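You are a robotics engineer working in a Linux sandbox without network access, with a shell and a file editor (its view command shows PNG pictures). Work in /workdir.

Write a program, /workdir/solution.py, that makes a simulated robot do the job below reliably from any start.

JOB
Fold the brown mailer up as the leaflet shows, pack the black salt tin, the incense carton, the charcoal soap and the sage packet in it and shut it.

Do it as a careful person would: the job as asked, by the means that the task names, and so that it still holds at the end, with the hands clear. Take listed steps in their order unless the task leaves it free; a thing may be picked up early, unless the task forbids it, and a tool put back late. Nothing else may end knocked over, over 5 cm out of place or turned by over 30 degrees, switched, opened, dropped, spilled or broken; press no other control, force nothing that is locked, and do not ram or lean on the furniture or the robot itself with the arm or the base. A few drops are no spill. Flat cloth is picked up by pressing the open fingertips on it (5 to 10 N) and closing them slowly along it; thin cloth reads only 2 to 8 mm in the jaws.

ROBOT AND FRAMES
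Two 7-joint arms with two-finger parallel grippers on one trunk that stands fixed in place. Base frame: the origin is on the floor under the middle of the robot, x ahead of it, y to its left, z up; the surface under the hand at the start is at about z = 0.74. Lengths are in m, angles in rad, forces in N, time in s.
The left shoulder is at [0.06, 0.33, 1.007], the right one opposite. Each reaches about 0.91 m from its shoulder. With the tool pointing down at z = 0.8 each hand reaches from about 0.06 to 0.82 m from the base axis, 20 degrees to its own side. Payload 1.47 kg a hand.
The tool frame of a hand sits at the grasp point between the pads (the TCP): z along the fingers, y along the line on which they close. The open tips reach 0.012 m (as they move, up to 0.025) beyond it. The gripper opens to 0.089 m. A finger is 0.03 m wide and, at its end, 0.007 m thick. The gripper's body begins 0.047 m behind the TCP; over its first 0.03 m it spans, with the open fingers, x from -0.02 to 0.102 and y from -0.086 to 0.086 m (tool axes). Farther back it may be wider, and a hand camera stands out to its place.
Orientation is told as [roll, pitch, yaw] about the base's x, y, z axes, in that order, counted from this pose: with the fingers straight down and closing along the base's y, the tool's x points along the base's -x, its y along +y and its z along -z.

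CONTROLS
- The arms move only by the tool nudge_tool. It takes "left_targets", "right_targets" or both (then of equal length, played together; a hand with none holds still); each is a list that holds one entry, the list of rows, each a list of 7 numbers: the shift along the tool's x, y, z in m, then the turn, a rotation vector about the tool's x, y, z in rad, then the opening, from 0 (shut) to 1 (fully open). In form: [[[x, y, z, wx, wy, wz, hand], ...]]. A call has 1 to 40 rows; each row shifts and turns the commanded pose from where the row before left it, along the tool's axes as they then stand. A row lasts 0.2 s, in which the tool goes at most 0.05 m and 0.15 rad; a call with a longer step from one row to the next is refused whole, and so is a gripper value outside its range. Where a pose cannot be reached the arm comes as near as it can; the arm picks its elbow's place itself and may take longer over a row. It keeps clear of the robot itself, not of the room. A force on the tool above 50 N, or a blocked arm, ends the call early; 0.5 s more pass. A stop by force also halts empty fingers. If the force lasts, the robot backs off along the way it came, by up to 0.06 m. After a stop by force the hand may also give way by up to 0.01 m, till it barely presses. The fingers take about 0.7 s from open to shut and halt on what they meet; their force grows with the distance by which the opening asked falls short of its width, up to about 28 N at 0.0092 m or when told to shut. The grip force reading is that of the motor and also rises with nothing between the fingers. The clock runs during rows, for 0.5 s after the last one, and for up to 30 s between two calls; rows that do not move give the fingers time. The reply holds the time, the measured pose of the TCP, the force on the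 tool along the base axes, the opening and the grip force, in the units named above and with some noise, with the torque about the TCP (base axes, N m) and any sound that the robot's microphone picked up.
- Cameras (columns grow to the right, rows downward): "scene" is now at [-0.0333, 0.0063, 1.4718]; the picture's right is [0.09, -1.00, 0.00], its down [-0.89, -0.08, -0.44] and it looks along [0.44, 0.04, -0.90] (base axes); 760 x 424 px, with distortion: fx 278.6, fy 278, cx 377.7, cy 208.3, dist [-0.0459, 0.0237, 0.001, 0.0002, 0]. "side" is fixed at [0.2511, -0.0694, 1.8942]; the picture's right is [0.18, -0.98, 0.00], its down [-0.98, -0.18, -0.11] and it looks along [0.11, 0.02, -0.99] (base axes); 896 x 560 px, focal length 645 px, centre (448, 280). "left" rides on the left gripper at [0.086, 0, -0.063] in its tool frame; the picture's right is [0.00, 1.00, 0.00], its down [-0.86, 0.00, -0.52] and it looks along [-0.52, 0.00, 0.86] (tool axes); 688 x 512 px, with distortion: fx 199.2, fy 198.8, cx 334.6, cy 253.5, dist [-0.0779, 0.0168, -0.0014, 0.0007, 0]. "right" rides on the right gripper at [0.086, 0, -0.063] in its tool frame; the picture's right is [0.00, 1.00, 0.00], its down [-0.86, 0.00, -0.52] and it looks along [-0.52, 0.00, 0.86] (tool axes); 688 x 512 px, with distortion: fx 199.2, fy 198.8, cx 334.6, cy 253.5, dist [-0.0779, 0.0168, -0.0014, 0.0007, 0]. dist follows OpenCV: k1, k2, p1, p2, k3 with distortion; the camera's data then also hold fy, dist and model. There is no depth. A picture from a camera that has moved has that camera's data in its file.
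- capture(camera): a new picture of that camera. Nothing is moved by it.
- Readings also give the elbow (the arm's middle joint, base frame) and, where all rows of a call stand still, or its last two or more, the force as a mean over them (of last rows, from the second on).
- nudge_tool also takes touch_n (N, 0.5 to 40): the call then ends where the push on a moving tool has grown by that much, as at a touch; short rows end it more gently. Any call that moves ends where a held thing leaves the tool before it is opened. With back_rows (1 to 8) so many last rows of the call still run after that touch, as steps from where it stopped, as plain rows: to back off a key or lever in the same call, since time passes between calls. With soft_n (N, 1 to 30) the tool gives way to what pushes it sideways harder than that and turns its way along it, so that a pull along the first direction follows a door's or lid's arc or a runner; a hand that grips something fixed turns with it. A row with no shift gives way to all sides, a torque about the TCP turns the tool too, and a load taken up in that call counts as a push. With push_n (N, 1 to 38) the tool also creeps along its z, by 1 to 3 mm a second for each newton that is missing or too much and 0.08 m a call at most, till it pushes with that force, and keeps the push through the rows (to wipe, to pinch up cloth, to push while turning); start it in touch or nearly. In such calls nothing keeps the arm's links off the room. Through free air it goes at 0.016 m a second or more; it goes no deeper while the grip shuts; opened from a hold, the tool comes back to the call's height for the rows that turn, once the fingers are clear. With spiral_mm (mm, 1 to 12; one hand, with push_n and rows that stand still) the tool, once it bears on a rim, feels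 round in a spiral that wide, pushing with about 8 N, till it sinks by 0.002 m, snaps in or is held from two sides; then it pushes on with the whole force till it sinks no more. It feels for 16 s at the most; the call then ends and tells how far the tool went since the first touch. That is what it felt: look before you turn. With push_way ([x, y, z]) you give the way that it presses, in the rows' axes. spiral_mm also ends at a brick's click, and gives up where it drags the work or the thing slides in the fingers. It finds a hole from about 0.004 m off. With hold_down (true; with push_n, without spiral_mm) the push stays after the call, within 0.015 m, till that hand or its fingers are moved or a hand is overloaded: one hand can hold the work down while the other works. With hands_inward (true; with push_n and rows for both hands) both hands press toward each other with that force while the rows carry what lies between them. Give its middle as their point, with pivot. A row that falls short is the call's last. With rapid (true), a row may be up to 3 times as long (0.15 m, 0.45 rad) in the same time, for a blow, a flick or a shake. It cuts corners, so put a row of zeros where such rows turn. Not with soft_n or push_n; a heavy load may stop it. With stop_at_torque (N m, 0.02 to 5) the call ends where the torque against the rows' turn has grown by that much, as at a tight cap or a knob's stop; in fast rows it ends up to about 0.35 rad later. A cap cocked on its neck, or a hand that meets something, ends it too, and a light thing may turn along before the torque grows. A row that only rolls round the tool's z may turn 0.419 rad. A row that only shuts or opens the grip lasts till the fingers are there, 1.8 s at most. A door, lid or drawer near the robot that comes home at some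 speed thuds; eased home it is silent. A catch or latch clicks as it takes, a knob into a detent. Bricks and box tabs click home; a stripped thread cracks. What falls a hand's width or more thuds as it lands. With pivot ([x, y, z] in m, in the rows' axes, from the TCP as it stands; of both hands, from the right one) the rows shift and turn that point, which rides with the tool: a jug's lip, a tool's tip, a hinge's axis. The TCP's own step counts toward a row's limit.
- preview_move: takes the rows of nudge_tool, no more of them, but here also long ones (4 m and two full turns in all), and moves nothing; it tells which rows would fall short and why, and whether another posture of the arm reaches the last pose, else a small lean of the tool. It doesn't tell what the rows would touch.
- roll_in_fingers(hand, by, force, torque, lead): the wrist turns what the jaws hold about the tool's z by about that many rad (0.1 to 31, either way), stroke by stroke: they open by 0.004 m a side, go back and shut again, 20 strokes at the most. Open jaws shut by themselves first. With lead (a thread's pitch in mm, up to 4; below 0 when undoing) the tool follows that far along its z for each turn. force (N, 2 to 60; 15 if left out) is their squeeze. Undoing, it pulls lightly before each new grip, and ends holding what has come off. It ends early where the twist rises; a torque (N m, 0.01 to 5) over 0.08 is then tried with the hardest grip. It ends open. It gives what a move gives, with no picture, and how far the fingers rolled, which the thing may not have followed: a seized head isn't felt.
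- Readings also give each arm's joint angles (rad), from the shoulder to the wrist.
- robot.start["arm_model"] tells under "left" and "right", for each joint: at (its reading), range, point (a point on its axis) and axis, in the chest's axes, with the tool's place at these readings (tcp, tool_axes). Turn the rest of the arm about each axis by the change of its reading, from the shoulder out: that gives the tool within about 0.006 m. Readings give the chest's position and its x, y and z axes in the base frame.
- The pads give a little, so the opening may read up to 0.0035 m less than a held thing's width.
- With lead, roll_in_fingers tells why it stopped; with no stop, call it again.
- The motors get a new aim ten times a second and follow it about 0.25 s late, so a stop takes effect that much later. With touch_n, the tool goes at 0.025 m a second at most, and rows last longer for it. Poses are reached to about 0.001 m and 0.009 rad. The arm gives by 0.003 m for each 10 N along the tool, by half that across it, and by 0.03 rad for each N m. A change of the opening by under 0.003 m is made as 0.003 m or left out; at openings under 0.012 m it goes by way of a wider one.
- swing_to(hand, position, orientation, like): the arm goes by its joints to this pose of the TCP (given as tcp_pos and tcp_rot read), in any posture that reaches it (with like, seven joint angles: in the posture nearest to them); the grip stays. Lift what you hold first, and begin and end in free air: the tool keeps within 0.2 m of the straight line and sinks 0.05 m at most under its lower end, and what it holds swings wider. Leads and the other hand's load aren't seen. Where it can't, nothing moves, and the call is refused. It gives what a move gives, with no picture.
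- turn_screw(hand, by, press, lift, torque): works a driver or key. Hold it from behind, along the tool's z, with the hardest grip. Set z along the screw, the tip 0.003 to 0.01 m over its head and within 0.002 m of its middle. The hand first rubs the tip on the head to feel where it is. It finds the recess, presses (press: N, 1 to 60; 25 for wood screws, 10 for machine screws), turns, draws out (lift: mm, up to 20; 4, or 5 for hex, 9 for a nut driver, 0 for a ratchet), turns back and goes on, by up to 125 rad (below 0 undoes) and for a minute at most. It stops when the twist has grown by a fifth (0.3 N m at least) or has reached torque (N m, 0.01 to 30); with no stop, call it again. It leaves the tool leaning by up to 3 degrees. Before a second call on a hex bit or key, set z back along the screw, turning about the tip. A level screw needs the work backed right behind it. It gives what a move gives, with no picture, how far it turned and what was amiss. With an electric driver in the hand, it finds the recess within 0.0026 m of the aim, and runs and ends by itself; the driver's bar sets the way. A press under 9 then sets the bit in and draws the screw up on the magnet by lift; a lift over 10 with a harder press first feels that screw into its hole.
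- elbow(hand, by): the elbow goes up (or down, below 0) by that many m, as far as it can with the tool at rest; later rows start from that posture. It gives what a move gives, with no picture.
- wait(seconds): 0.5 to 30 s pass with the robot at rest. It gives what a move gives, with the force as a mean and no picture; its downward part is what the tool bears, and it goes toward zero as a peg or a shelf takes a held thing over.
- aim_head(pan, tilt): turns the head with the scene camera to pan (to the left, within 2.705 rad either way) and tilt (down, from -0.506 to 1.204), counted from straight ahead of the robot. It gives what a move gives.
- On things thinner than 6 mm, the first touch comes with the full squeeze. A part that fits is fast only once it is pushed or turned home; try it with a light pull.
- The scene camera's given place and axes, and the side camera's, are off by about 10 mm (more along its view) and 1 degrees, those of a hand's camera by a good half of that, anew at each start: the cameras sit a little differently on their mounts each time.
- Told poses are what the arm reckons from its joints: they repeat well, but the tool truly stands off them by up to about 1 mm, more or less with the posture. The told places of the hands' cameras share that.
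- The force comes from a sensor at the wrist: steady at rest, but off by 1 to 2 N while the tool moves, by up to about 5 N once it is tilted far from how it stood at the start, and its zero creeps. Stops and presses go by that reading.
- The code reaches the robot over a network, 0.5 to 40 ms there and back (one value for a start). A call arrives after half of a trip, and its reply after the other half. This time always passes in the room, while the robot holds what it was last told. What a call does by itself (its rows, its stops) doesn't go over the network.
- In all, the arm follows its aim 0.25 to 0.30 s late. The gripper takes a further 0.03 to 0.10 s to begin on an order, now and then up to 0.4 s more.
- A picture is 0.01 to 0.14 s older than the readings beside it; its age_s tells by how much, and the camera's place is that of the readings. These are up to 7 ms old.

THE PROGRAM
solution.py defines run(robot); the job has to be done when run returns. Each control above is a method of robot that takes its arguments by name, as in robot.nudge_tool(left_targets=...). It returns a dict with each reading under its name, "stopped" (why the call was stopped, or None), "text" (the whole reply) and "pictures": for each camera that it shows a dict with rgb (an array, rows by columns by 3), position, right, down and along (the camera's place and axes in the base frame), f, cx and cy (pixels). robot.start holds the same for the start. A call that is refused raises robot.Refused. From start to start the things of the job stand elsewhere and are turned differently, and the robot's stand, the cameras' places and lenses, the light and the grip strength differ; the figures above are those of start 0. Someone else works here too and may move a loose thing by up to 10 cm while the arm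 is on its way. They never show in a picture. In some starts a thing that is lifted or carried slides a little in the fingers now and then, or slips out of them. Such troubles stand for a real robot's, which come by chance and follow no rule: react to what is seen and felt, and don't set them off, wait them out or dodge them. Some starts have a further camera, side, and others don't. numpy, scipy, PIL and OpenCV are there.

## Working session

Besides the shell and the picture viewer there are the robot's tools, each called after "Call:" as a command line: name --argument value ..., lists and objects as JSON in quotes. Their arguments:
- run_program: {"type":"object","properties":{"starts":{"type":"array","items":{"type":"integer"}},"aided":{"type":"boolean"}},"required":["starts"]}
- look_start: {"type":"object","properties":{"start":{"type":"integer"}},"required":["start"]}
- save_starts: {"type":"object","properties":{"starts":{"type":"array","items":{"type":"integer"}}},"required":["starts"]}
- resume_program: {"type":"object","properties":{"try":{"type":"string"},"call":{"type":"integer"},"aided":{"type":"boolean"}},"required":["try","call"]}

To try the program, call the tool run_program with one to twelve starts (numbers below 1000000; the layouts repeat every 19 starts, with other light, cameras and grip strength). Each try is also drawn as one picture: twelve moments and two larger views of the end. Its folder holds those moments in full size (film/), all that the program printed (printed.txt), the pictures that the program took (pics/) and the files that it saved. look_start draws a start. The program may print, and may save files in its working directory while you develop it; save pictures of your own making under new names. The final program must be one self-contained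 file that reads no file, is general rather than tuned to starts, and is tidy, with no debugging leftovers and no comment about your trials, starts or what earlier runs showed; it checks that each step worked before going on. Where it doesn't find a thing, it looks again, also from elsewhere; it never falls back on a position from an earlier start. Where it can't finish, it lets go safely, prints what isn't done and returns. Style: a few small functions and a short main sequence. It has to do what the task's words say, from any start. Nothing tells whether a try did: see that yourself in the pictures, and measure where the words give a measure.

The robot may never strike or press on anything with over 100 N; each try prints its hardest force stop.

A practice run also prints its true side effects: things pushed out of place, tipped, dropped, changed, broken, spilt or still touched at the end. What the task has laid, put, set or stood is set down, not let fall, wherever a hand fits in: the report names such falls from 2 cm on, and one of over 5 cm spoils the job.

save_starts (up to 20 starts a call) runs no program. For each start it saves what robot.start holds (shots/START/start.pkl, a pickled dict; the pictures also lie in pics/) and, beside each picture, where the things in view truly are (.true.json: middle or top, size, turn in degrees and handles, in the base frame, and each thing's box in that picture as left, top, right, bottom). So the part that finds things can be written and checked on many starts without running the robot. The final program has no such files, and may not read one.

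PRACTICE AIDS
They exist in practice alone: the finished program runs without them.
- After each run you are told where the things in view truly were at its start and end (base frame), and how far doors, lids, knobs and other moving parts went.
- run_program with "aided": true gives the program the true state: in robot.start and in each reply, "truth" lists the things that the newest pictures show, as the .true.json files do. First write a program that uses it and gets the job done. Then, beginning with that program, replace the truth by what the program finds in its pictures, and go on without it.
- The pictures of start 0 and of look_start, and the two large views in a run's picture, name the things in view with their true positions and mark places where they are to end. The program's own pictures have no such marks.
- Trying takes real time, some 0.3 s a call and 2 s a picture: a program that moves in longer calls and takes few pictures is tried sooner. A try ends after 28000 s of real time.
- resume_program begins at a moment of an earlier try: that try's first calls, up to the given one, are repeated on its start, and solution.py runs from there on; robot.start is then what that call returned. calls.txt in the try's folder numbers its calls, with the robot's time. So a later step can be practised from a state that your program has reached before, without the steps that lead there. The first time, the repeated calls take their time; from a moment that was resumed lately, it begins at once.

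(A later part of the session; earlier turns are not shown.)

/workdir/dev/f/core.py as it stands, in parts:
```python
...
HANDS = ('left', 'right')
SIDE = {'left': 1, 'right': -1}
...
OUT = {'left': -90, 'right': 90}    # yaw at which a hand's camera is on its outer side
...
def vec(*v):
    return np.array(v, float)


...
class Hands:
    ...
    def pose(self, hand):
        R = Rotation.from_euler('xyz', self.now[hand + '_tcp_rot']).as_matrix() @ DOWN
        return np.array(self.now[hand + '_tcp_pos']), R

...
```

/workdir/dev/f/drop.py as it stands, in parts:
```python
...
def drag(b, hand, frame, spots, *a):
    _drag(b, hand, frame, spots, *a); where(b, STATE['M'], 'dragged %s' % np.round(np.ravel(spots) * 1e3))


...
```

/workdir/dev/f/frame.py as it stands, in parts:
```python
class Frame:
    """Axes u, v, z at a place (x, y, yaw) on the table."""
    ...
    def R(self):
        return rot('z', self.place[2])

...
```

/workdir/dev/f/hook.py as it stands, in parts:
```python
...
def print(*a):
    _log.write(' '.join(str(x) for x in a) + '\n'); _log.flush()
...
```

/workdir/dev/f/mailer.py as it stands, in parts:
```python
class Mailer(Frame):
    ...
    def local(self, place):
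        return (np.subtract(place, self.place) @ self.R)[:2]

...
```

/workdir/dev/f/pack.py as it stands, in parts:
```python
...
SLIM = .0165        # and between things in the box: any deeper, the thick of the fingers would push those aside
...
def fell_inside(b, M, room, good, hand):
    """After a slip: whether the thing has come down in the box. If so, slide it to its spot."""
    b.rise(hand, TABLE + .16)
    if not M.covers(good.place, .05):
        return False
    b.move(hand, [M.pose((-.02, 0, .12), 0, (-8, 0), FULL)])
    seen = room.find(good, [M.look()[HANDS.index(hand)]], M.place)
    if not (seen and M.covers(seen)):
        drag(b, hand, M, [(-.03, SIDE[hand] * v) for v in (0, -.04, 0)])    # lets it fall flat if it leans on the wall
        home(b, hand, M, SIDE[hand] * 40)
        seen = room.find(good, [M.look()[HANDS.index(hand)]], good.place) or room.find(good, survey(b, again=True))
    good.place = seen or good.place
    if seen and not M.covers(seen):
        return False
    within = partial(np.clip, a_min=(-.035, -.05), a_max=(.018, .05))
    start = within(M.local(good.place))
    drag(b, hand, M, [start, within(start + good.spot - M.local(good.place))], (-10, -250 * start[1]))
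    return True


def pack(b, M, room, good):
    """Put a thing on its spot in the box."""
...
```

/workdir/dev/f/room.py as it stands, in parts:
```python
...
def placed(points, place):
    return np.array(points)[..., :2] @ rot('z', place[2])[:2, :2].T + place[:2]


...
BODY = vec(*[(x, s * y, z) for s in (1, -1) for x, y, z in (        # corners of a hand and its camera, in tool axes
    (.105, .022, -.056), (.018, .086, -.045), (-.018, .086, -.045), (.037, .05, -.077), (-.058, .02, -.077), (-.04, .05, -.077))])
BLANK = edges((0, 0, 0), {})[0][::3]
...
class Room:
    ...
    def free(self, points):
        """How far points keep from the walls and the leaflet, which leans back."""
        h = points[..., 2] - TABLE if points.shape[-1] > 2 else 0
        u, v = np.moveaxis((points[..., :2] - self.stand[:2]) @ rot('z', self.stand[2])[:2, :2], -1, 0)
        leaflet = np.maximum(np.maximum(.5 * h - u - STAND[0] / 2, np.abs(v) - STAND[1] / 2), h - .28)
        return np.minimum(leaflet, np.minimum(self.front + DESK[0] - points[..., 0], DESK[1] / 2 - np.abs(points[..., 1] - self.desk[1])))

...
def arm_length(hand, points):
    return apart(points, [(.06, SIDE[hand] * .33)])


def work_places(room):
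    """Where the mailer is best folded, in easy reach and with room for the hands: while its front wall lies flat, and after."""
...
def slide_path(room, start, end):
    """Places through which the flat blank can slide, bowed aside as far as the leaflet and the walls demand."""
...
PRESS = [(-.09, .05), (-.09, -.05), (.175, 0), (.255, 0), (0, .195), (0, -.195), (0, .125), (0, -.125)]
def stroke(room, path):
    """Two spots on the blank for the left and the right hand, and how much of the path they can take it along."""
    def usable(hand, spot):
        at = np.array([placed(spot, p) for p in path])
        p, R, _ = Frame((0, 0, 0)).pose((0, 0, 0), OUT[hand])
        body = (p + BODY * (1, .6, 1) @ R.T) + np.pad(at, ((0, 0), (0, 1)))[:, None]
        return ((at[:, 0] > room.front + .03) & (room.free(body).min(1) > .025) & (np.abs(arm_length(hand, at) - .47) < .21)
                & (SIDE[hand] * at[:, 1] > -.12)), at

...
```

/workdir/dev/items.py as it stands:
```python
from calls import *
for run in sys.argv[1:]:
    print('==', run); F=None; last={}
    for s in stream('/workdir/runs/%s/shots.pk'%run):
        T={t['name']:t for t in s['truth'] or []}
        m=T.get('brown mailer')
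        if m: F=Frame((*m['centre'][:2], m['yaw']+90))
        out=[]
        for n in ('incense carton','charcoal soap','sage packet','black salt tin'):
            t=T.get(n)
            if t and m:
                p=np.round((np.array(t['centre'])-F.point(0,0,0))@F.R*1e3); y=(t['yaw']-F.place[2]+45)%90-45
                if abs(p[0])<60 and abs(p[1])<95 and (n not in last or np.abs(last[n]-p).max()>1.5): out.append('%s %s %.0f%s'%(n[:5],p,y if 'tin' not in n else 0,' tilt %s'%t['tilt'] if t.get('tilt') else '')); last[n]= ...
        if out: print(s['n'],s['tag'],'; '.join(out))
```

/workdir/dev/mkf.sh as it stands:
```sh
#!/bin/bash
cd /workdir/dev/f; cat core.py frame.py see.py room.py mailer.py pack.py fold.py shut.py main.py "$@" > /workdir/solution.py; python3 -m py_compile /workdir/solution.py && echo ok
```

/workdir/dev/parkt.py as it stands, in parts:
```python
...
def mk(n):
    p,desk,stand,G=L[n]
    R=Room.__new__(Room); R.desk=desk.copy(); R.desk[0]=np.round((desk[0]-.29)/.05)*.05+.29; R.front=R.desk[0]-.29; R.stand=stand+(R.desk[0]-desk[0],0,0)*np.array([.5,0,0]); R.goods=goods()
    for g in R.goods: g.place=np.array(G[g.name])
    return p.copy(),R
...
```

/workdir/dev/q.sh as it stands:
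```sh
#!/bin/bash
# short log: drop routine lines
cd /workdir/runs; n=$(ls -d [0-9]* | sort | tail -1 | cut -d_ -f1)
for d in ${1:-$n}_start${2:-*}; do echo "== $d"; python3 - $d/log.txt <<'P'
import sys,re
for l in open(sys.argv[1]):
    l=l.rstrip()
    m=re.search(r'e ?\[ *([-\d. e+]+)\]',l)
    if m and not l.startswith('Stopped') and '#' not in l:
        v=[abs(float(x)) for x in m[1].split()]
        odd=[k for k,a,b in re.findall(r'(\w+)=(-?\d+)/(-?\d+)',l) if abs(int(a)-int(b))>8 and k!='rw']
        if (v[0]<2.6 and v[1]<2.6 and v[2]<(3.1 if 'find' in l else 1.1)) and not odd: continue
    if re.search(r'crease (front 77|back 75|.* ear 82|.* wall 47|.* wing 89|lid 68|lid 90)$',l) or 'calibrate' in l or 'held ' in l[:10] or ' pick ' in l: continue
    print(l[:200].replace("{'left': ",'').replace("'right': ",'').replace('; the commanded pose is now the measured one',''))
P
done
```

```bash
cd /workdir && python3 - <<'E'
p='/workdir/dev/f/pack.py'; s=open(p).read()
s=s.replace('''    start = within(M.local(good.place))
    drag(b, hand, M, [start, within(start + good.spot - M.local(good.place))], (-10, -250 * start[1]))
''','''    start = within(M.local(good.place))
    end = within(start + good.spot - M.local(good.place))
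    drag(b, hand, M, [start, end], (-300 * max(0, start[0] + .022, end[0] + .022), -250 * start[1]))
''')
open(p,'w').write(s)
E
cat > dev/mc.py <<'E'
from parkt import *
from multiprocessing import Pool
def trial(a):
    n,seed,big=a; r=np.random.default_rng(seed*100+n); p,room=mk(n)
    room.desk[1]+=r.uniform(-.005,.005); room.stand=room.stand+r.uniform(-1,1,3)*(.008,.008,2)
    for _ in range(50):
        q=p+r.uniform(-1,1,3)*((.06,.06,25) if big else (.005,.005,1))
        P=placed(BLANK,q)
        if not big or (room.free(P).min()>.005 and P[:,0].min()>room.front-.01): break
    p=q; p0=p.copy(); first,later=work_places(room)
    for k in range(12):
        off=np.hypot(*(p-first)[:2])>.01 or abs((p[2]+180)%360-180)>3
        if not off: return n,k,None
        path=slide_path(room,p,first); spots,path=stroke(room,path)
        if len(path)<2: return n,-1,(np.round(p0,3),np.round(p,3))
        t=r.uniform(.7,.9)*(len(path)-1); i=int(t); p=path[i]+(path[min(i+1,len(path)-1)]-path[i])*(t-i)+r.uniform(-1,1,3)*(.003,.003,.7)
    return n,-2,(np.round(p0,3),np.round(p,3))
if __name__=='__main__':
    big=int(sys.argv[1]); N=int(sys.argv[2])
    with Pool(2) as P: R=P.map(trial,[(n,s,big) for n in range(19) for s in range(N)])
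    for n in range(19):
        r=[x for x in R if x[0]==n]; print(n,[x[1] for x in r],[x[2] for x in r if x[2]][:2])
E
time OMP_NUM_THREADS=1 dev/py dev/mc.py 0 12; time OMP_NUM_THREADS=1 dev/py dev/mc.py 1 12
```

```text
0 [1, 2, 3, 2, 3, 2, 2, 3, 2, 3, 2, 2] []
1 [2, 2, 1, 2, 1, 1, 1, 2, 2, 2, 2, 1] []
2 [2, 2, 2, 2, 2, 2, 2, 3, 3, 2, 2, 2] []
3 [2, 2, 2, 2, 2, 2, 2, 2, 2, 2, 2, 2] []
4 [2, 2, 2, 3, 2, 2, 2, 2, 2, 2, 2, 2] []
5 [3, 1, 2, 2, 2, 2, 2, 2, 1, 2, 1, 2] []
6 [2, 2, 1, 2, 2, 2, 2, 2, 2, 2, 2, 1] []
7 [1, 1, 1, 1, 1, 1, 1, 1, 1, 1, 1, 1] []
8 [2, 2, 2, 2, 2, 2, 2, 2, 2, 2, 2, 2] []
9 [1, 1, 1, 1, 1, 1, 1, 1, 1, 1, 1, 1] []
10 [4, 4, 4, 4, 4, 4, 4, 4, 5, 4, 4, 4] []
11 [2, 2, 2, 2, 2, 2, 2, 2, 2, 2, 1, 2] []
12 [2, 2, 2, 2, 2, 2, 3, 2, 2, 2, 2, 2] []
13 [2, 2, 2, 1, 2, 1, 1, 2, 1, 1, 1, 2] []
14 [3, 3, 3, 3, 4, 3, 3, 3, 3, 4, 3, 3] []
15 [2, 2, 2, 2, 2, 2, 2, 2, 2, 2, 2, 2] []
16 [3, -1, -1, -1, 4, 3, 3, -1, 3, 3, 3, -1] [(array([  0.58,   0.19, -70.4 ]), array([  0.58,   0.19, -70.4 ])), (array([  0.58,   0.19, -69.9 ]), array([  0.58,   0.19, -69.9 ]))]
17 [1, 1, 1, 1, 1, 1, 1, 1, 1, 1, 1, 1] []
18 [4, 3, 4, 4, 3, 4, 4, 4, 3, 4, 4, 4] []
0 [1, 1, 2, 2, 2, 2, 2, 2, 2, 3, 2, 2] []
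1 [1, 2, 1, 2, 1, 2, 1, 1, 2, 2, 2, 1] []
2 [2, 2, 2, 2, 2, 2, 2, 2, 3, 2, 2, 2] []
3 [2, 2, 2, 2, 2, 2, 2, 2, 2, 2, 2, 2] []
4 [2, 2, 2, 2, 2, 2, 2, 2, 2, 2, 2, 2] []
5 [2, 2, 1, 2, 2, 2, 2, 2, 2, 2, 2, 1] []
6 [2, 2, 2, 1, 1, 2, 2, 1, 2, 2, 2, 1] []
7 [1, 2, 1, 2, 1, 2, 2, 1, 2, 1, 1, 1] []
8 [2, 2, 2, 1, 1, 2, 1, 2, 2, 2, 1, 2] []
9 [1, 1, 1, 1, 2, 2, 2, 1, 1, 1, 1, 1] []
10 [4, 4, 5, 5, 5, 5, 5, 4, 4, 4, 4, 3] []
11 [2, 2, 1, 2, 2, 2, 2, 2, 2, 2, 2, 2] []
12 [2, 2, 2, 2, 2, 2, 2, 2, 1, 2, 2, 2] []
13 [1, 2, 2, 1, 2, 2, 2, 1, 1, 2, 2, 1] []
14 [3, 3, 3, 3, 3, 3, 3, 3, 4, 4, 3, 3] []
15 [2, 2, 2, 2, 2, 2, 2, 1, 2, 2, 1, 2] []
16 [4, -1, -1, 4, 3, 3, -1, -1, 4, -1, 3, -1] [(array([  0.58,   0.2 , -79.99]), array([  0.58,   0.2 , -73.23])), (array([  0.6 ,   0.24, -67.52]), array([  0.6 ,   0.24, -67.52]))]
17 [1, 2, 1, 2, 2, 2, 2, 2, 2, 1, 2, 2] []
18 [4, 4, 3, 3, 4, 3, 3, 4, 4, 4, 3, 3] []
real	0m27.606s
user	0m53.577s
sys	0m0.146s

real	0m28.443s
user	0m54.129s
sys	0m0.124s
```

```bash
cd /workdir && sed -i 's/(SIDE\[hand\] \* at\[:, 1\] > -.12))/(SIDE[hand] * at[:, 1] > -.17))/' dev/f/room.py && sed -i 's/for n in range(19) for s/for n in LAY for s/; s/    for n in range(19):$/    for n in LAY:/; s/big=int(sys.argv\[1\]);/LAY=eval(sys.argv[3]) if len(sys.argv)>3 else range(19); big=int(sys.argv[1]);/' dev/mc.py && OMP_NUM_THREADS=1 dev/py dev/mc.py 0 20 "[16,14,10,18]"; OMP_NUM_THREADS=1 dev/py dev/mc.py 1 30 "[16,14,10,18]"
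```

```text
16 [3, 4, 3, 3, 3, 3, 3, 3, 3, 3, 3, 3, 3, 3, 3, 4, 3, 3, 3, 3] []
14 [3, 3, 3, 3, 4, 3, 3, 3, 3, 4, 3, 3, 3, 3, 3, 4, 3, 4, 3, 3] []
10 [4, 4, 4, 4, 4, 4, 4, 4, 5, 4, 4, 4, 4, 4, 4, 3, 4, 4, 4, 4] []
18 [4, 3, 4, 4, 3, 4, 4, 4, 3, 4, 4, 4, 4, 4, 3, 4, 4, 4, 4, 4] []
16 [4, -1, 3, 3, 3, 3, 3, -1, 4, 3, 3, 3, -1, 4, 3, 4, 2, 2, 3, 2, 3, 3, 2, 3, -1, -1, 3, 3, -1, 2] [(array([  0.58,   0.2 , -79.99]), array([  0.58,   0.2 , -73.23])), (array([  0.62,   0.23, -83.73]), array([  0.62,   0.23, -83.73]))]
14 [3, 3, 3, 3, 3, 3, 3, 3, 4, 4, 3, 3, 3, 3, 3, 4, 3, 4, 3, 3, 3, 3, 4, 3, 4, 4, 3, 3, 4, 3] []
10 [4, 4, 5, 5, 5, 5, 5, 4, 4, 4, 4, 3, 4, 6, 4, 4, 5, 4, 4, 4, 4, 5, 4, 4, 5, 4, 5, 5, 4, 4] []
18 [4, 4, 3, 3, 4, 3, 3, 4, 4, 4, 3, 3, 4, 4, 3, 4, 4, 4, 4, 4, 4, 4, 4, 4, 4, 4, 4, 3, 4, 4] []
```

```bash
cd /workdir && cat > dev/strk.py <<'E'
from parkt import *
for p in (vec(.58,.2,-73.2),vec(.62,.23,-83.7)):
  _,room=mk(16); first,later=work_places(room); path=slide_path(room,p,first); print(path[:3], stroke(room,path))
  for hand in HANDS:
    for spot in PRESS+[(-.09,.115),(-.09,-.115),(.09,.115),(.09,-.115),(.18,-.1),(.18,.1),(.15,-.05)]:
      at=np.array([placed(spot,q) for q in path]); P,R,_=Frame((0,0,0)).pose((0,0,0),OUT[hand])
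      body=(P+BODY*(1,.6,1)@R.T)+np.pad(at,((0,0),(0,1)))[:,None]
      ok=((at[:, 0] > room.front + .03) & (room.free(body).min(1) > .025) & (np.abs(arm_length(hand, at) - .47) < .21)& (SIDE[hand] * at[:, 1] > -.17))
      if ok[0]: print(hand,spot,np.round(at[0],3),np.cumprod(ok).sum())
E
dev/py dev/strk.py
```

```text
[[  0.58   0.2  -73.2 ]
 [  0.58   0.2  -70.15]
 [  0.58   0.2  -67.1 ]] ({'left': (-0.09, 0.05), 'right': (0.175, 0)}, array([[  0.58,   0.2 , -73.2 ]]))
left (-0.09, 0.05) [0.6 0.3] 25
left (-0.09, -0.05) [0.51 0.27] 25
left (0.175, 0) [0.63 0.03] 25
left (0, -0.195) [0.39 0.14] 25
left (0, 0.125) [0.7  0.24] 25
left (0, -0.125) [0.46 0.16] 25
left (-0.09, 0.115) [0.66 0.32] 25
left (-0.09, -0.115) [0.44 0.25] 25
left (0.09, -0.115) [0.5  0.08] 25
left (0.18, -0.1) [ 0.54 -0.  ] 25
left (0.15, -0.05) [0.57 0.04] 25
right (0.175, 0) [0.63 0.03] 1
right (0, -0.195) [0.39 0.14] 25
right (0, -0.125) [0.46 0.16] 25
right (0.09, -0.115) [0.5  0.08] 25
right (0.18, -0.1) [ 0.54 -0.  ] 25
right (0.15, -0.05) [0.57 0.04] 25
[[  0.62   0.23 -83.7 ]
 [  0.62   0.23 -80.21]
 [  0.61   0.23 -76.73]] ({'left': (0, 0.195), 'right': (0, -0.195)}, array([], shape=(0, 3), dtype=float64))
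left (-0.09, 0.05) [0.66 0.33] 25
left (-0.09, -0.05) [0.56 0.31] 25
left (0.175, 0) [0.64 0.06] 9
left (0, -0.195) [0.43 0.21] 25
left (0, -0.125) [0.5  0.22] 25
left (-0.09, 0.115) [0.72 0.33] 25
left (-0.09, -0.115) [0.5  0.31] 25
left (0.09, -0.115) [0.52 0.13] 25
left (0.18, -0.1) [0.54 0.04] 25
left (0.15, -0.05) [0.59 0.07] 25
right (0.09, -0.115) [0.52 0.13] 25
right (0.18, -0.1) [0.54 0.04] 18
right (0.15, -0.05) [0.59 0.07] 5
```

```bash
cd /workdir && cat > dev/strk2.py <<'E'
from parkt import *
for n in range(19):
    p,room=mk(n); first,later=work_places(room); path=slide_path(room,p,first); s,q=stroke(room,path); print(n,list(s.values()),len(q),end=' | ')
E
dev/py dev/strk2.py; echo; sed -i 's/^PRESS = .*/PRESS = mirrored([(-.09, .05), (0, .125), (0, .195), (.15, .06)]) + [(.175, 0), (.255, 0)]/' dev/f/room.py; dev/py dev/strk2.py; echo; OMP_NUM_THREADS=1 dev/py dev/mc.py 1 30 "[16,14]"
```

```text
0 [(0, 0.195), (0, -0.195)] 25 | 1 [(0, 0.195), (0, -0.195)] 25 | 2 [(0, 0.195), (0, -0.195)] 25 | 3 [(0, 0.195), (0, -0.195)] 25 | 4 [(0, 0.195), (0, -0.195)] 25 | 5 [(0, 0.195), (0, -0.195)] 25 | 6 [(0, 0.195), (0, -0.125)] 25 | 7 [(0, 0.195), (0, -0.195)] 25 | 8 [(0, 0.195), (0, -0.195)] 25 | 9 [(0, 0.195), (0, -0.195)] 25 | 10 [(0.255, 0), (-0.09, 0.05)] 11 | 11 [(0, 0.195), (0, -0.195)] 25 | 12 [(0, 0.195), (0, -0.195)] 25 | 13 [(0, 0.195), (0, -0.195)] 25 | 14 [(-0.09, 0.05), (0.255, 0)] 16 | 15 [(0, 0.195), (0, -0.195)] 25 | 16 [(-0.09, 0.05), (0, -0.195)] 18 | 17 [(0, 0.195), (0, -0.195)] 25 | 18 [(0.255, 0), (-0.09, 0.05)] 13 | 
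0 [(0, 0.195), (0, -0.195)] 25 | 1 [(0, 0.195), (0, -0.195)] 25 | 2 [(0, 0.195), (0, -0.195)] 25 | 3 [(0, 0.195), (0, -0.195)] 25 | 4 [(0, 0.195), (0, -0.195)] 25 | 5 [(0, 0.195), (0, -0.195)] 25 | 6 [(0, 0.195), (0, -0.125)] 25 | 7 [(0, 0.195), (0, -0.195)] 25 | 8 [(0, 0.195), (0, -0.195)] 25 | 9 [(0, 0.195), (0, -0.195)] 25 | 10 [(0.255, 0), (-0.09, 0.05)] 11 | 11 [(0, 0.195), (0, -0.195)] 25 | 12 [(0, 0.195), (0, -0.195)] 25 | 13 [(0, 0.195), (0, -0.195)] 25 | 14 [(-0.09, 0.05), (0.255, 0)] 16 | 15 [(0, 0.195), (0, -0.195)] 25 | 16 [(-0.09, 0.05), (0.15, -0.06)] 18 | 17 [(0, 0.195), (0, -0.195)] 25 | 18 [(0.255, 0), (-0.09, 0.05)] 13 | 
16 [4, 4, 3, 3, 3, 3, 3, 4, 4, 3, 3, 3, 4, 4, 3, 4, 2, 2, 3, 2, 3, 3, 2, 3, 3, 3, 3, 3, 3, 2] []
14 [3, 3, 3, 3, 3, 3, 3, 3, 4, 4, 3, 3, 3, 3, 3, 4, 3, 4, 3, 3, 3, 3, 4, 3, 4, 4, 3, 3, 4, 3] []
```

```bash
cd /workdir && sed -i 's/(0, .195), (.15, .06)\])/(0, .195), (.14, .06)])/' dev/f/room.py; dev/py dev/strk2.py | tr '|' '\n' | grep "^ 16"; dev/mkf.sh hook.py
```

```text
 16 [(-0.09, 0.05), (0, -0.195)] 18 
ok
```

Call:
run_program --starts '[111,109,100,101,103,106]' --aided true

```text
start 111: the program ran to its end; ended at 1271 s after 729 calls; force stops 0; side effects: none; picture: runs/113_start111/film.png
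truly, at the start (base frame, m): brown mailer middle [0.579, 0.187, 0.741], turned -160.0 degrees; black salt tin middle [0.454, 0.414, 0.749], turned -171.0 degrees; brown mailer inside top [0.58, 0.183, 0.743], turned -160.0 degrees; incense carton middle [0.37, 0.506, 0.749], turned 110.0 degrees; charcoal soap middle [0.468, -0.153, 0.749], turned -139.0 degrees; sage packet middle [0.405, 0.0, 0.749], turned -148.0 degrees; brown mailer right back ear middle [0.501, 0.066, 0.741], turned to 0.0 degrees (shut 90.0, open 0.0); brown mailer right lid wing middle [0.54, -0.014, 0.741], turned to 0.0 degrees (shut 90.0, open 0.0); brown mailer right wall top middle [0.429, 0.132, 0.741], turned to 0.0 degrees (shut 90.0, open 0.0); brown mailer right inner wall middle [0.397, 0.12, 0.741], turned to 0.0 degrees (shut 90.0, open 0.0); brown mailer right outer wall middle [0.462, 0.144, 0.741], turned to -0.0 degrees (shut 90.0, open 0.0); brown mailer back wall middle [0.609, 0.104, 0.741], turned to -0.0 degrees (shut 90.0, open 0.0); brown mailer lid middle [0.639, 0.023, 0.741], turned to -0.0 degrees (shut 90.0, open 0.0); brown mailer tuck flap middle [0.667, -0.055, 0.741], turned to -0.0 degrees (shut 90.0, open 0.0); brown mailer right front ear middle [0.441, 0.229, 0.741], turned to -0.0 degrees (shut 90.0, open 0.0); brown mailer front wall middle [0.549, 0.269, 0.741], turned to 0.0 degrees (shut 90.0, open 0.0)
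truly, at the end (base frame, m): brown mailer middle [0.397, 0.073, 0.741], turned -91.0 degrees; brown mailer inside top [0.401, 0.073, 0.743], turned -91.0 degrees; brown mailer left wall top middle [0.398, 0.164, 0.804], turned to 93.6 degrees (shut 90.0, open 0.0); brown mailer right wall top middle [0.396, -0.017, 0.804], turned to 93.4 degrees (shut 90.0, open 0.0); brown mailer left outer wall middle [0.398, 0.167, 0.773], turned to 89.6 degrees (shut 90.0, open 0.0); brown mailer right outer wall middle [0.396, -0.02, 0.773], turned to 89.6 degrees (shut 90.0, open 0.0); brown mailer left lid wing middle [0.4, 0.155, 0.779], turned to 90.2 degrees (shut 90.0, open 0.0); brown mailer right lid wing middle [0.398, -0.009, 0.779], turned to 89.1 degrees (shut 90.0, open 0.0); brown mailer left inner wall middle [0.398, 0.16, 0.773], turned to 85.7 degrees (shut 90.0, open 0.0); brown mailer right inner wall middle [0.396, -0.013, 0.773], turned to 86.0 degrees (shut 90.0, open 0.0); brown mailer lid middle [0.398, 0.073, 0.802], turned to 91.5 degrees (shut 90.0, open 0.0); brown mailer front wall middle [0.341, 0.074, 0.773], turned to 89.5 degrees (shut 90.0, open 0.0); brown mailer tuck flap middle [0.344, 0.074, 0.772], turned to 88.1 degrees (shut 90.0, open 0.0); brown mailer back wall middle [0.453, 0.073, 0.773], turned to 90.9 degrees (shut 90.0, open 0.0); leaflet middle [0.75, -0.306, 0.873], turned -87.0 degrees
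truly, parts that move: brown mailer right back ear turns from 90 (shut) to 0 (open) degrees: 0 at the start, -1.6 to 135.2 on the way, 89.5 at the end; brown mailer right lid wing turns from 90 (shut) to 0 (open) degrees: 0 at the start, -0.9 to 89.2 on the way, 89.1 at the end; brown mailer right wall top turns from 90 (shut) to 0 (open) degrees: 0 at the start, -0.3 to 98.2 on the way, 93.4 at the end; brown mailer right inner wall turns from 90 (shut) to 0 (open) degrees: 0 at the start, 0 to 104.9 on the way, 86 at the end; brown mailer right outer wall turns from 90 (shut) to 0 (open) degrees: -0 at the start, -0 to 90.9 on the way, 89.6 at the end; brown mailer back wall turns from 90 (shut) to 0 (open) degrees: -0 at the start, -0 to 91.2 on the way, 90.9 at the end; brown mailer lid turns from 90 (shut) to 0 (open) degrees: -0 at the start, -2.6 to 91.5 on the way, 91.5 at the end; brown mailer tuck flap turns from 90 (shut) to 0 (open) degrees: -0 at the start, -0 to 109.9 on the way, 88.1 at the end

start 109: the program ran to its end; ended at 1292 s after 746 calls; force stops 0; side effects: none; picture: runs/113_start109/film.png
truly, at the start (base frame, m): brown mailer middle [0.483, 0.144, 0.741], turned -168.0 degrees; black salt tin middle [0.262, 0.178, 0.749], turned 31.0 degrees; brown mailer inside top [0.484, 0.14, 0.743], turned -168.0 degrees; incense carton middle [0.42, 0.324, 0.749], turned -134.0 degrees; charcoal soap middle [0.294, -0.34, 0.749], turned -160.0 degrees; sage packet middle [0.431, -0.434, 0.749], turned 169.0 degrees; brown mailer front wall middle [0.465, 0.23, 0.741], turned to 0.0 degrees (shut 90.0, open 0.0); brown mailer left front ear middle [0.577, 0.252, 0.741], turned to -0.0 degrees (shut 90.0, open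 0.0); brown mailer right front ear middle [0.352, 0.205, 0.741], turned to -0.0 degrees (shut 90.0, open 0.0); brown mailer tuck flap middle [0.536, -0.108, 0.741], turned to -0.0 degrees (shut 90.0, open 0.0); brown mailer left outer wall middle [0.605, 0.17, 0.741], turned to -0.0 degrees (shut 90.0, open 0.0); brown mailer right outer wall middle [0.361, 0.118, 0.741], turned to -0.0 degrees (shut 90.0, open 0.0); brown mailer left wall top middle [0.639, 0.177, 0.741], turned to 0.0 degrees (shut 90.0, open 0.0); brown mailer right wall top middle [0.326, 0.111, 0.741], turned to 0.0 degrees (shut 90.0, open 0.0); brown mailer back wall middle [0.501, 0.058, 0.741], turned to -0.0 degrees (shut 90.0, open 0.0); brown mailer right lid wing middle [0.416, -0.049, 0.741], turned to 0.0 degrees (shut 90.0, open 0.0)
truly, at the end (base frame, m): brown mailer middle [0.377, 0.038, 0.741], turned -93.0 degrees; brown mailer inside top [0.381, 0.038, 0.743], turned -93.0 degrees; brown mailer right wall top middle [0.372, -0.052, 0.804], turned to 93.1 degrees (shut 90.0, open 0.0); brown mailer left wall top middle [0.381, 0.128, 0.804], turned to 93.0 degrees (shut 90.0, open 0.0); brown mailer right outer wall middle [0.372, -0.056, 0.773], turned to 89.6 degrees (shut 90.0, open 0.0); brown mailer left outer wall middle [0.382, 0.131, 0.773], turned to 89.6 degrees (shut 90.0, open 0.0); brown mailer right lid wing middle [0.374, -0.043, 0.779], turned to 91.5 degrees (shut 90.0, open 0.0); brown mailer right inner wall middle [0.372, -0.048, 0.773], turned to 86.3 degrees (shut 90.0, open 0.0); brown mailer left lid wing middle [0.382, 0.12, 0.779], turned to 90.4 degrees (shut 90.0, open 0.0); brown mailer left inner wall middle [0.381, 0.124, 0.773], turned to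 86.4 degrees (shut 90.0, open 0.0); brown mailer lid middle [0.377, 0.038, 0.802], turned to 91.5 degrees (shut 90.0, open 0.0); brown mailer front wall middle [0.32, 0.041, 0.773], turned to 89.5 degrees (shut 90.0, open 0.0); brown mailer tuck flap middle [0.323, 0.041, 0.772], turned to 88.1 degrees (shut 90.0, open 0.0); brown mailer back wall middle [0.433, 0.035, 0.773], turned to 90.9 degrees (shut 90.0, open 0.0); leaflet middle [0.648, -0.506, 0.873], turned -93.0 degrees
truly, parts that move: brown mailer front wall turns from 90 (shut) to 0 (open) degrees: 0 at the start, 0 to 140.3 on the way, 89.5 at the end; brown mailer left front ear turns from 90 (shut) to 0 (open) degrees: -0 at the start, -11.2 to 129.3 on the way, 89.5 at the end; brown mailer right front ear turns from 90 (shut) to 0 (open) degrees: -0 at the start, -11.2 to 123.9 on the way, 89.5 at the end; brown mailer tuck flap turns from 90 (shut) to 0 (open) degrees: -0 at the start, -0 to 108.2 on the way, 88.1 at the end; brown mailer left outer wall turns from 90 (shut) to 0 (open) degrees: -0 at the start, -0 to 91.4 on the way, 89.6 at the end; brown mailer right outer wall turns from 90 (shut) to 0 (open) degrees: -0 at the start, -0 to 91.9 on the way, 89.6 at the end; brown mailer left wall top turns from 90 (shut) to 0 (open) degrees: 0 at the start, -0.2 to 98.4 on the way, 93 at the end; brown mailer right wall top turns from 90 (shut) to 0 (open) degrees: 0 at the start, -0.3 to 98.4 on the way, 93.1 at the end

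start 100: the program ran to its end; ended at 1063 s after 624 calls; force stops 0; side effects: sage packet was let fall 5 cm into its place; picture: runs/113_start100/film.png
truly, at the start (base frame, m): brown mailer middle [0.346, 0.075, 0.741], turned -97.0 degrees; black salt tin middle [0.404, 0.368, 0.749], turned -109.0 degrees; brown mailer inside top [0.35, 0.075, 0.743], turned -97.0 degrees; incense carton middle [0.592, 0.34, 0.749], turned -32.0 degrees; charcoal soap middle [0.36, -0.281, 0.749], turned -129.0 degrees; sage packet middle [0.402, -0.181, 0.749], turned 35.0 degrees; brown mailer left inner wall middle [0.368, 0.268, 0.741], turned to 0.0 degrees (shut 90.0, open 0.0); brown mailer right back ear middle [0.419, -0.049, 0.741], turned to 0.0 degrees (shut 90.0, open 0.0); brown mailer left wall top middle [0.364, 0.234, 0.741], turned to 0.0 degrees (shut 90.0, open 0.0); brown mailer right lid wing middle [0.507, -0.049, 0.741], turned to 0.0 degrees (shut 90.0, open 0.0); brown mailer left outer wall middle [0.36, 0.199, 0.741], turned to -0.0 degrees (shut 90.0, open 0.0); brown mailer left back ear middle [0.445, 0.18, 0.741], turned to 0.0 degrees (shut 90.0, open 0.0); brown mailer right wall top middle [0.328, -0.084, 0.741], turned to 0.0 degrees (shut 90.0, open 0.0); brown mailer right outer wall middle [0.332, -0.049, 0.741], turned to -0.0 degrees (shut 90.0, open 0.0); brown mailer right inner wall middle [0.324, -0.118, 0.741], turned to 0.0 degrees (shut 90.0, open 0.0); brown mailer back wall middle [0.433, 0.065, 0.741], turned to -0.0 degrees (shut 90.0, open 0.0)
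truly, at the end (base frame, m): brown mailer middle [0.404, 0.06, 0.741], turned -92.0 degrees; black salt tin middle [0.425, 0.11, 0.753], turned -138.0 degrees; brown mailer inside top [0.408, 0.06, 0.743], turned -92.0 degrees; incense carton middle [0.425, 0.029, 0.752], turned -2.0 degrees; charcoal soap middle [0.417, 0.073, 0.762], turned 3.0 degrees; sage packet middle [0.362, 0.062, 0.758], turned 88.0 degrees; brown mailer tuck flap middle [0.429, 0.06, 0.918], turned to 78.9 degrees (shut 90.0, open 0.0); brown mailer lid middle [0.459, 0.059, 0.859], turned to 2.8 degrees (shut 90.0, open 0.0); brown mailer right lid wing middle [0.457, -0.046, 0.86], turned to -0.8 degrees (shut 90.0, open 0.0); brown mailer right wall top middle [0.402, -0.03, 0.805], turned to 89.0 degrees (shut 90.0, open 0.0); brown mailer front wall middle [0.348, 0.062, 0.773], turned to 90.5 degrees (shut 90.0, open 0.0); brown mailer left lid wing middle [0.462, 0.164, 0.86], turned to -0.8 degrees (shut 90.0, open 0.0); brown mailer left wall top middle [0.407, 0.151, 0.804], turned to 92.4 degrees (shut 90.0, open 0.0); brown mailer back wall middle [0.461, 0.059, 0.773], turned to 89.5 degrees (shut 90.0, open 0.0); brown mailer right inner wall middle [0.402, -0.026, 0.774], turned to 90.4 degrees (shut 90.0, open 0.0); brown mailer left inner wall middle [0.407, 0.147, 0.773], turned to 87.0 degrees (shut 90.0, open 0.0)
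truly, parts that move: brown mailer left inner wall turns from 90 (shut) to 0 (open) degrees: 0 at the start, 0 to 99.1 on the way, 87 at the end; brown mailer right back ear turns from 90 (shut) to 0 (open) degrees: 0 at the start, -1.5 to 131.2 on the way, 89.5 at the end; brown mailer left wall top turns from 90 (shut) to 0 (open) degrees: 0 at the start, -0.2 to 98.4 on the way, 92.4 at the end; brown mailer right lid wing turns from 90 (shut) to 0 (open) degrees: 0 at the start, -0.9 to 0.2 on the way, -0.8 at the end; brown mailer left outer wall turns from 90 (shut) to 0 (open) degrees: -0 at the start, -0 to 91.4 on the way, 89.6 at the end; brown mailer left back ear turns from 90 (shut) to 0 (open) degrees: 0 at the start, -1.2 to 133.5 on the way, 89.5 at the end; brown mailer right wall top turns from 90 (shut) to 0 (open) degrees: 0 at the start, -0.3 to 98.4 on the way, 89 at the end; brown mailer right outer wall turns from 90 (shut) to 0 (open) degrees: -0 at the start, -0 to 91.4 on the way, 89.6 at the end

start 101: the program ran to its end; ended at 1162 s after 666 calls; force stops 0; side effects: none; picture: runs/113_start101/film.png
truly, at the start (base frame, m): brown mailer middle [0.342, -0.034, 0.741], turned -105.0 degrees; black salt tin middle [0.277, 0.276, 0.749], turned -49.0 degrees; brown mailer inside top [0.345, -0.035, 0.743], turned -105.0 degrees; incense carton middle [0.457, 0.366, 0.749], turned -80.0 degrees; charcoal soap middle [0.418, -0.362, 0.749], turned 17.0 degrees; sage packet middle [0.269, -0.432, 0.749], turned -99.0 degrees; brown mailer left inner wall middle [0.392, 0.153, 0.741], turned to 0.0 degrees (shut 90.0, open 0.0); brown mailer left wall top middle [0.383, 0.12, 0.741], turned to 0.0 degrees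 (shut 90.0, open 0.0); brown mailer left back ear middle [0.455, 0.054, 0.741], turned to 0.0 degrees (shut 90.0, open 0.0); brown mailer left outer wall middle [0.374, 0.086, 0.741], turned to -0.0 degrees (shut 90.0, open 0.0); brown mailer left lid wing middle [0.538, 0.022, 0.741], turned to 0.0 degrees (shut 90.0, open 0.0); brown mailer right lid wing middle [0.483, -0.181, 0.741], turned to 0.0 degrees (shut 90.0, open 0.0); brown mailer right back ear middle [0.395, -0.168, 0.741], turned to 0.0 degrees (shut 90.0, open 0.0); brown mailer left front ear middle [0.288, 0.099, 0.741], turned to -0.0 degrees (shut 90.0, open 0.0); leaflet middle [0.627, -0.446, 0.873], turned -91.0 degrees; brown mailer right inner wall middle [0.291, -0.222, 0.741], turned to 0.0 degrees (shut 90.0, open 0.0)
truly, at the end (base frame, m): brown mailer middle [0.378, 0.036, 0.741], turned -92.0 degrees; brown mailer inside top [0.382, 0.035, 0.743], turned -92.0 degrees; brown mailer right wall top middle [0.375, -0.055, 0.804], turned to 94.0 degrees (shut 90.0, open 0.0); brown mailer left wall top middle [0.382, 0.126, 0.804], turned to 94.4 degrees (shut 90.0, open 0.0); brown mailer right outer wall middle [0.375, -0.058, 0.773], turned to 89.6 degrees (shut 90.0, open 0.0); brown mailer left outer wall middle [0.382, 0.129, 0.773], turned to 89.6 degrees (shut 90.0, open 0.0); brown mailer right lid wing middle [0.376, -0.046, 0.779], turned to 91.4 degrees (shut 90.0, open 0.0); brown mailer right inner wall middle [0.375, -0.051, 0.773], turned to 85.4 degrees (shut 90.0, open 0.0); brown mailer left inner wall middle [0.382, 0.122, 0.773], turned to 84.9 degrees (shut 90.0, open 0.0); brown mailer lid middle [0.379, 0.035, 0.802], turned to 91.5 degrees (shut 90.0, open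 0.0); brown mailer front wall middle [0.322, 0.038, 0.773], turned to 89.6 degrees (shut 90.0, open 0.0); brown mailer tuck flap middle [0.325, 0.038, 0.772], turned to 88.1 degrees (shut 90.0, open 0.0); brown mailer back wall middle [0.434, 0.033, 0.773], turned to 90.9 degrees (shut 90.0, open 0.0); leaflet middle [0.627, -0.446, 0.873], turned -91.0 degrees
truly, parts that move: brown mailer left inner wall turns from 90 (shut) to 0 (open) degrees: 0 at the start, 0 to 99.2 on the way, 84.9 at the end; brown mailer left wall top turns from 90 (shut) to 0 (open) degrees: 0 at the start, -0.2 to 98.2 on the way, 94.4 at the end; brown mailer left back ear turns from 90 (shut) to 0 (open) degrees: 0 at the start, -1.2 to 130.8 on the way, 89.5 at the end; brown mailer left outer wall turns from 90 (shut) to 0 (open) degrees: -0 at the start, -0 to 91.1 on the way, 89.6 at the end; brown mailer left lid wing turns from 90 (shut) to 0 (open) degrees: 0 at the start, -0.6 to 89.7 on the way, 89.6 at the end; brown mailer right lid wing turns from 90 (shut) to 0 (open) degrees: 0 at the start, -0.9 to 91.5 on the way, 91.4 at the end; brown mailer right back ear turns from 90 (shut) to 0 (open) degrees: 0 at the start, -1.8 to 134.9 on the way, 89.5 at the end; brown mailer left front ear turns from 90 (shut) to 0 (open) degrees: -0 at the start, -11 to 126.1 on the way, 89.5 at the end

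start 103: the program ran to its end; ended at 1187 s after 664 calls; force stops 0; side effects: none; picture: runs/113_start103/film.png
truly, at the start (base frame, m): brown mailer middle [0.32, -0.033, 0.741], turned -76.0 degrees; black salt tin middle [0.261, 0.266, 0.749], turned -99.0 degrees; brown mailer inside top [0.324, -0.032, 0.743], turned -76.0 degrees; incense carton middle [0.522, 0.197, 0.749], turned -120.0 degrees; charcoal soap middle [0.299, -0.421, 0.749], turned -147.0 degrees; sage packet middle [0.414, -0.455, 0.749], turned -172.0 degrees; leaflet middle [0.585, -0.427, 0.873], turned -92.0 degrees; brown mailer right inner wall middle [0.366, -0.222, 0.741], turned to 0.0 degrees (shut 90.0, open 0.0); brown mailer left back ear middle [0.377, 0.099, 0.741], turned to 0.0 degrees (shut 90.0, open 0.0); brown mailer back wall middle [0.406, -0.012, 0.741], turned to -0.0 degrees (shut 90.0, open 0.0); brown mailer left lid wing middle [0.465, 0.11, 0.741], turned to 0.0 degrees (shut 90.0, open 0.0); brown mailer left outer wall middle [0.291, 0.088, 0.741], turned to -0.0 degrees (shut 90.0, open 0.0); brown mailer lid middle [0.49, 0.008, 0.741], turned to -0.0 degrees (shut 90.0, open 0.0); brown mailer right wall top middle [0.358, -0.189, 0.741], turned to 0.0 degrees (shut 90.0, open 0.0); brown mailer left wall top middle [0.283, 0.122, 0.741], turned to 0.0 degrees (shut 90.0, open 0.0); brown mailer left inner wall middle [0.275, 0.155, 0.741], turned to 0.0 degrees (shut 90.0, open 0.0)
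truly, at the end (base frame, m): brown mailer middle [0.359, 0.021, 0.741], turned -90.0 degrees; brown mailer inside top [0.363, 0.021, 0.743], turned -90.0 degrees; brown mailer right wall top middle [0.359, -0.069, 0.804], turned to 93.7 degrees (shut 90.0, open 0.0); brown mailer left wall top middle [0.358, 0.112, 0.804], turned to 93.2 degrees (shut 90.0, open 0.0); brown mailer right outer wall middle [0.359, -0.072, 0.773], turned to 89.6 degrees (shut 90.0, open 0.0); brown mailer left outer wall middle [0.358, 0.115, 0.773], turned to 89.6 degrees (shut 90.0, open 0.0); brown mailer right lid wing middle [0.361, -0.061, 0.779], turned to 89.8 degrees (shut 90.0, open 0.0); brown mailer right inner wall middle [0.359, -0.065, 0.773], turned to 85.6 degrees (shut 90.0, open 0.0); brown mailer left inner wall middle [0.358, 0.108, 0.773], turned to 86.1 degrees (shut 90.0, open 0.0); brown mailer lid middle [0.359, 0.021, 0.802], turned to 91.5 degrees (shut 90.0, open 0.0); brown mailer front wall middle [0.302, 0.021, 0.773], turned to 89.5 degrees (shut 90.0, open 0.0); brown mailer tuck flap middle [0.305, 0.021, 0.772], turned to 88.1 degrees (shut 90.0, open 0.0); brown mailer back wall middle [0.415, 0.022, 0.773], turned to 90.9 degrees (shut 90.0, open 0.0); leaflet middle [0.585, -0.427, 0.873], turned -92.0 degrees
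truly, parts that move: brown mailer right inner wall turns from 90 (shut) to 0 (open) degrees: 0 at the start, 0 to 101.8 on the way, 85.6 at the end; brown mailer left back ear turns from 90 (shut) to 0 (open) degrees: 0 at the start, -1.2 to 132.4 on the way, 89.5 at the end; brown mailer back wall turns from 90 (shut) to 0 (open) degrees: -0 at the start, -0 to 91.2 on the way, 90.9 at the end; brown mailer left lid wing turns from 90 (shut) to 0 (open) degrees: 0 at the start, -1.5 to 90.8 on the way, 90.7 at the end; brown mailer left outer wall turns from 90 (shut) to 0 (open) degrees: -0 at the start, -0 to 91.3 on the way, 89.6 at the end; brown mailer lid turns from 90 (shut) to 0 (open) degrees: -0 at the start, -1.2 to 91.5 on the way, 91.5 at the end; brown mailer right wall top turns from 90 (shut) to 0 (open) degrees: 0 at the start, -0.3 to 99.4 on the way, 93.7 at the end; brown mailer left wall top turns from 90 (shut) to 0 (open) degrees: 0 at the start, -0.2 to 98.4 on the way, 93.2 at the end

start 106: the program ran to its end; ended at 1268 s after 721 calls; force stops 0; side effects: none; picture: runs/113_start106/film.png
truly, at the start (base frame, m): brown mailer middle [0.463, -0.044, 0.741], turned -111.0 degrees; black salt tin middle [0.404, 0.198, 0.749], turned 138.0 degrees; brown mailer inside top [0.467, -0.046, 0.743], turned -111.0 degrees; incense carton middle [0.655, 0.183, 0.749], turned -84.0 degrees; charcoal soap middle [0.386, -0.348, 0.749], turned 94.0 degrees; sage packet middle [0.516, -0.25, 0.749], turned 24.0 degrees; brown mailer left inner wall middle [0.532, 0.138, 0.741], turned to 0.0 degrees (shut 90.0, open 0.0); brown mailer left wall top middle [0.52, 0.106, 0.741], turned to 0.0 degrees (shut 90.0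, open 0.0); brown mailer left front ear middle [0.423, 0.094, 0.741], turned to -0.0 degrees (shut 90.0, open 0.0); brown mailer left outer wall middle [0.507, 0.073, 0.741], turned to -0.0 degrees (shut 90.0, open 0.0); brown mailer right inner wall middle [0.395, -0.226, 0.741], turned to 0.0 degrees (shut 90.0, open 0.0); brown mailer right wall top middle [0.407, -0.194, 0.741], turned to 0.0 degrees (shut 90.0, open 0.0); brown mailer right back ear middle [0.504, -0.182, 0.741], turned to 0.0 degrees (shut 90.0, open 0.0); brown mailer right outer wall middle [0.419, -0.161, 0.741], turned to -0.0 degrees (shut 90.0, open 0.0); brown mailer right lid wing middle [0.59, -0.204, 0.741], turned to 0.0 degrees (shut 90.0, open 0.0); brown mailer left back ear middle [0.585, 0.033, 0.741], turned to 0.0 degrees (shut 90.0, open 0.0)
truly, at the end (base frame, m): brown mailer middle [0.384, 0.034, 0.741], turned -91.0 degrees; brown mailer inside top [0.388, 0.034, 0.743], turned -91.0 degrees; brown mailer left wall top middle [0.386, 0.124, 0.804], turned to 93.1 degrees (shut 90.0, open 0.0); brown mailer right wall top middle [0.383, -0.056, 0.804], turned to 93.8 degrees (shut 90.0, open 0.0); brown mailer right outer wall middle [0.383, -0.06, 0.773], turned to 89.6 degrees (shut 90.0, open 0.0); brown mailer left outer wall middle [0.386, 0.127, 0.773], turned to 89.6 degrees (shut 90.0, open 0.0); brown mailer right lid wing middle [0.385, -0.048, 0.779], turned to 90.7 degrees (shut 90.0, open 0.0); brown mailer left inner wall middle [0.386, 0.12, 0.773], turned to 86.3 degrees (shut 90.0, open 0.0); brown mailer right inner wall middle [0.383, -0.053, 0.773], turned to 85.5 degrees (shut 90.0, open 0.0); brown mailer lid middle [0.385, 0.034, 0.802], turned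 to 91.5 degrees (shut 90.0, open 0.0); brown mailer front wall middle [0.328, 0.035, 0.773], turned to 89.5 degrees (shut 90.0, open 0.0); brown mailer tuck flap middle [0.331, 0.035, 0.772], turned to 88.1 degrees (shut 90.0, open 0.0); brown mailer back wall middle [0.44, 0.033, 0.773], turned to 90.9 degrees (shut 90.0, open 0.0)
truly, parts that move: brown mailer left inner wall turns from 90 (shut) to 0 (open) degrees: 0 at the start, 0 to 101.3 on the way, 86.3 at the end; brown mailer left wall top turns from 90 (shut) to 0 (open) degrees: 0 at the start, -0.2 to 99.4 on the way, 93.1 at the end; brown mailer left front ear turns from 90 (shut) to 0 (open) degrees: -0 at the start, -12.2 to 129.6 on the way, 89.5 at the end; brown mailer left outer wall turns from 90 (shut) to 0 (open) degrees: -0 at the start, -0 to 91.1 on the way, 89.6 at the end; brown mailer right inner wall turns from 90 (shut) to 0 (open) degrees: 0 at the start, 0 to 99.8 on the way, 85.5 at the end; brown mailer right wall top turns from 90 (shut) to 0 (open) degrees: 0 at the start, -0.3 to 98.3 on the way, 93.8 at the end; brown mailer right back ear turns from 90 (shut) to 0 (open) degrees: 0 at the start, -1.7 to 133.6 on the way, 89.5 at the end; brown mailer right outer wall turns from 90 (shut) to 0 (open) degrees: -0 at the start, -0 to 91.4 on the way, 89.6 at the end
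```

```bash
cd /workdir; dev/q.sh | grep -v -E "crease tuck|slide|click, click|^work|shut e"; dev/py dev/items.py $(cd runs; ls -d 113_*) | grep -v put_in | cut -c1-150
```

```text
== 113_start100
150 pry slipped
495 pack/put_in e[-0.1  2.6 -0.1] back=89/89
  #525 put_in/set_down/carry: stopped in row 2 (left hand): the held thing left the tool
530 find incense carton e [2.9 0.2 1. ]
537 inside incense carton True
577 pack/put_in e[-0.1 -0.7 -0.5] tuck=74/9
607 pack/put_in e[0.1 0.1 0.4] tuck=79/9
Stopped: the sage packet does not go into the box. Not done: pack the sage packet, shut the mailer.
== 113_start101
  #535 pack/bring/swing: stopped (right hand): the held thing left the tool
537 inside sage packet False
== 113_start103
== 113_start106
236 pry slipped
== 113_start109
22 find incense carton e [ 0.2 -2.8  0. ]
103 find incense carton e [ 2.8  1.  -1. ]
== 113_start111
== 113_start100
510 pack/pick/hover black [13. 50. 13.] 0
528 pack/fell_inside incen [ 14. -27.  12.] 0
545 pack/pick/hover incen [ 20. -29.  12.] -1; black [20. 49. 13.] 0
588 pack/pick/hover charc [13. 13. 22.] 5 tilt 90; black [19. 51. 13.] 0
== 113_start101
477 pack/pick/hover black [16. 49. 13.] 0
504 pack/pick/hover incen [ 15. -56.  12.] 0; black [16. 52. 13.] 0
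527 pack/pick/hover charc [19. -7. 12.] 0
577 shut/fold_wing/hold_wall sage  [-30.  -0.  12.] 2
== 113_start103
494 pack/pick/hover black [14. 50. 13.] 0
521 pack/pick/hover incen [ 14. -55.  12.] -1
544 pack/pick/hover incen [ 14. -57.  12.] 0; charc [18. -8. 12.] -1
575 shut/fold_wing/hold_wall sage  [-30.   0.  12.] 0
591 shut black [14. 52. 13.] 0
== 113_start106
551 pack/pick/hover black [15. 49. 13.] 0
578 pack/pick/hover incen [ 16. -56.  12.] 0; black [15. 51. 13.] 0
601 pack/pick/hover charc [19. -8. 12.] -1
632 shut/fold_wing/hold_wall sage  [-30.   0.  12.] -3
== 113_start109
573 pack/pick/hover black [15. 49. 13.] 0
600 pack/pick/hover incen [ 16. -58.  12.] 0
623 pack/pick/hover charc [18. -8. 12.] 0
654 shut/fold_wing/hold_wall sage  [-31.  -2.  12.] 2
== 113_start111
559 pack/pick/hover black [16. 48. 13.] 0
586 pack/pick/hover incen [ 16. -56.  12.] 0; black [16. 51. 13.] 0
609 pack/pick/hover charc [20. -8. 12.] 0
640 shut/fold_wing/hold_wall sage  [-30.   0.  12.] 0
721 shut incen [ 18. -56.  12.] 0
```

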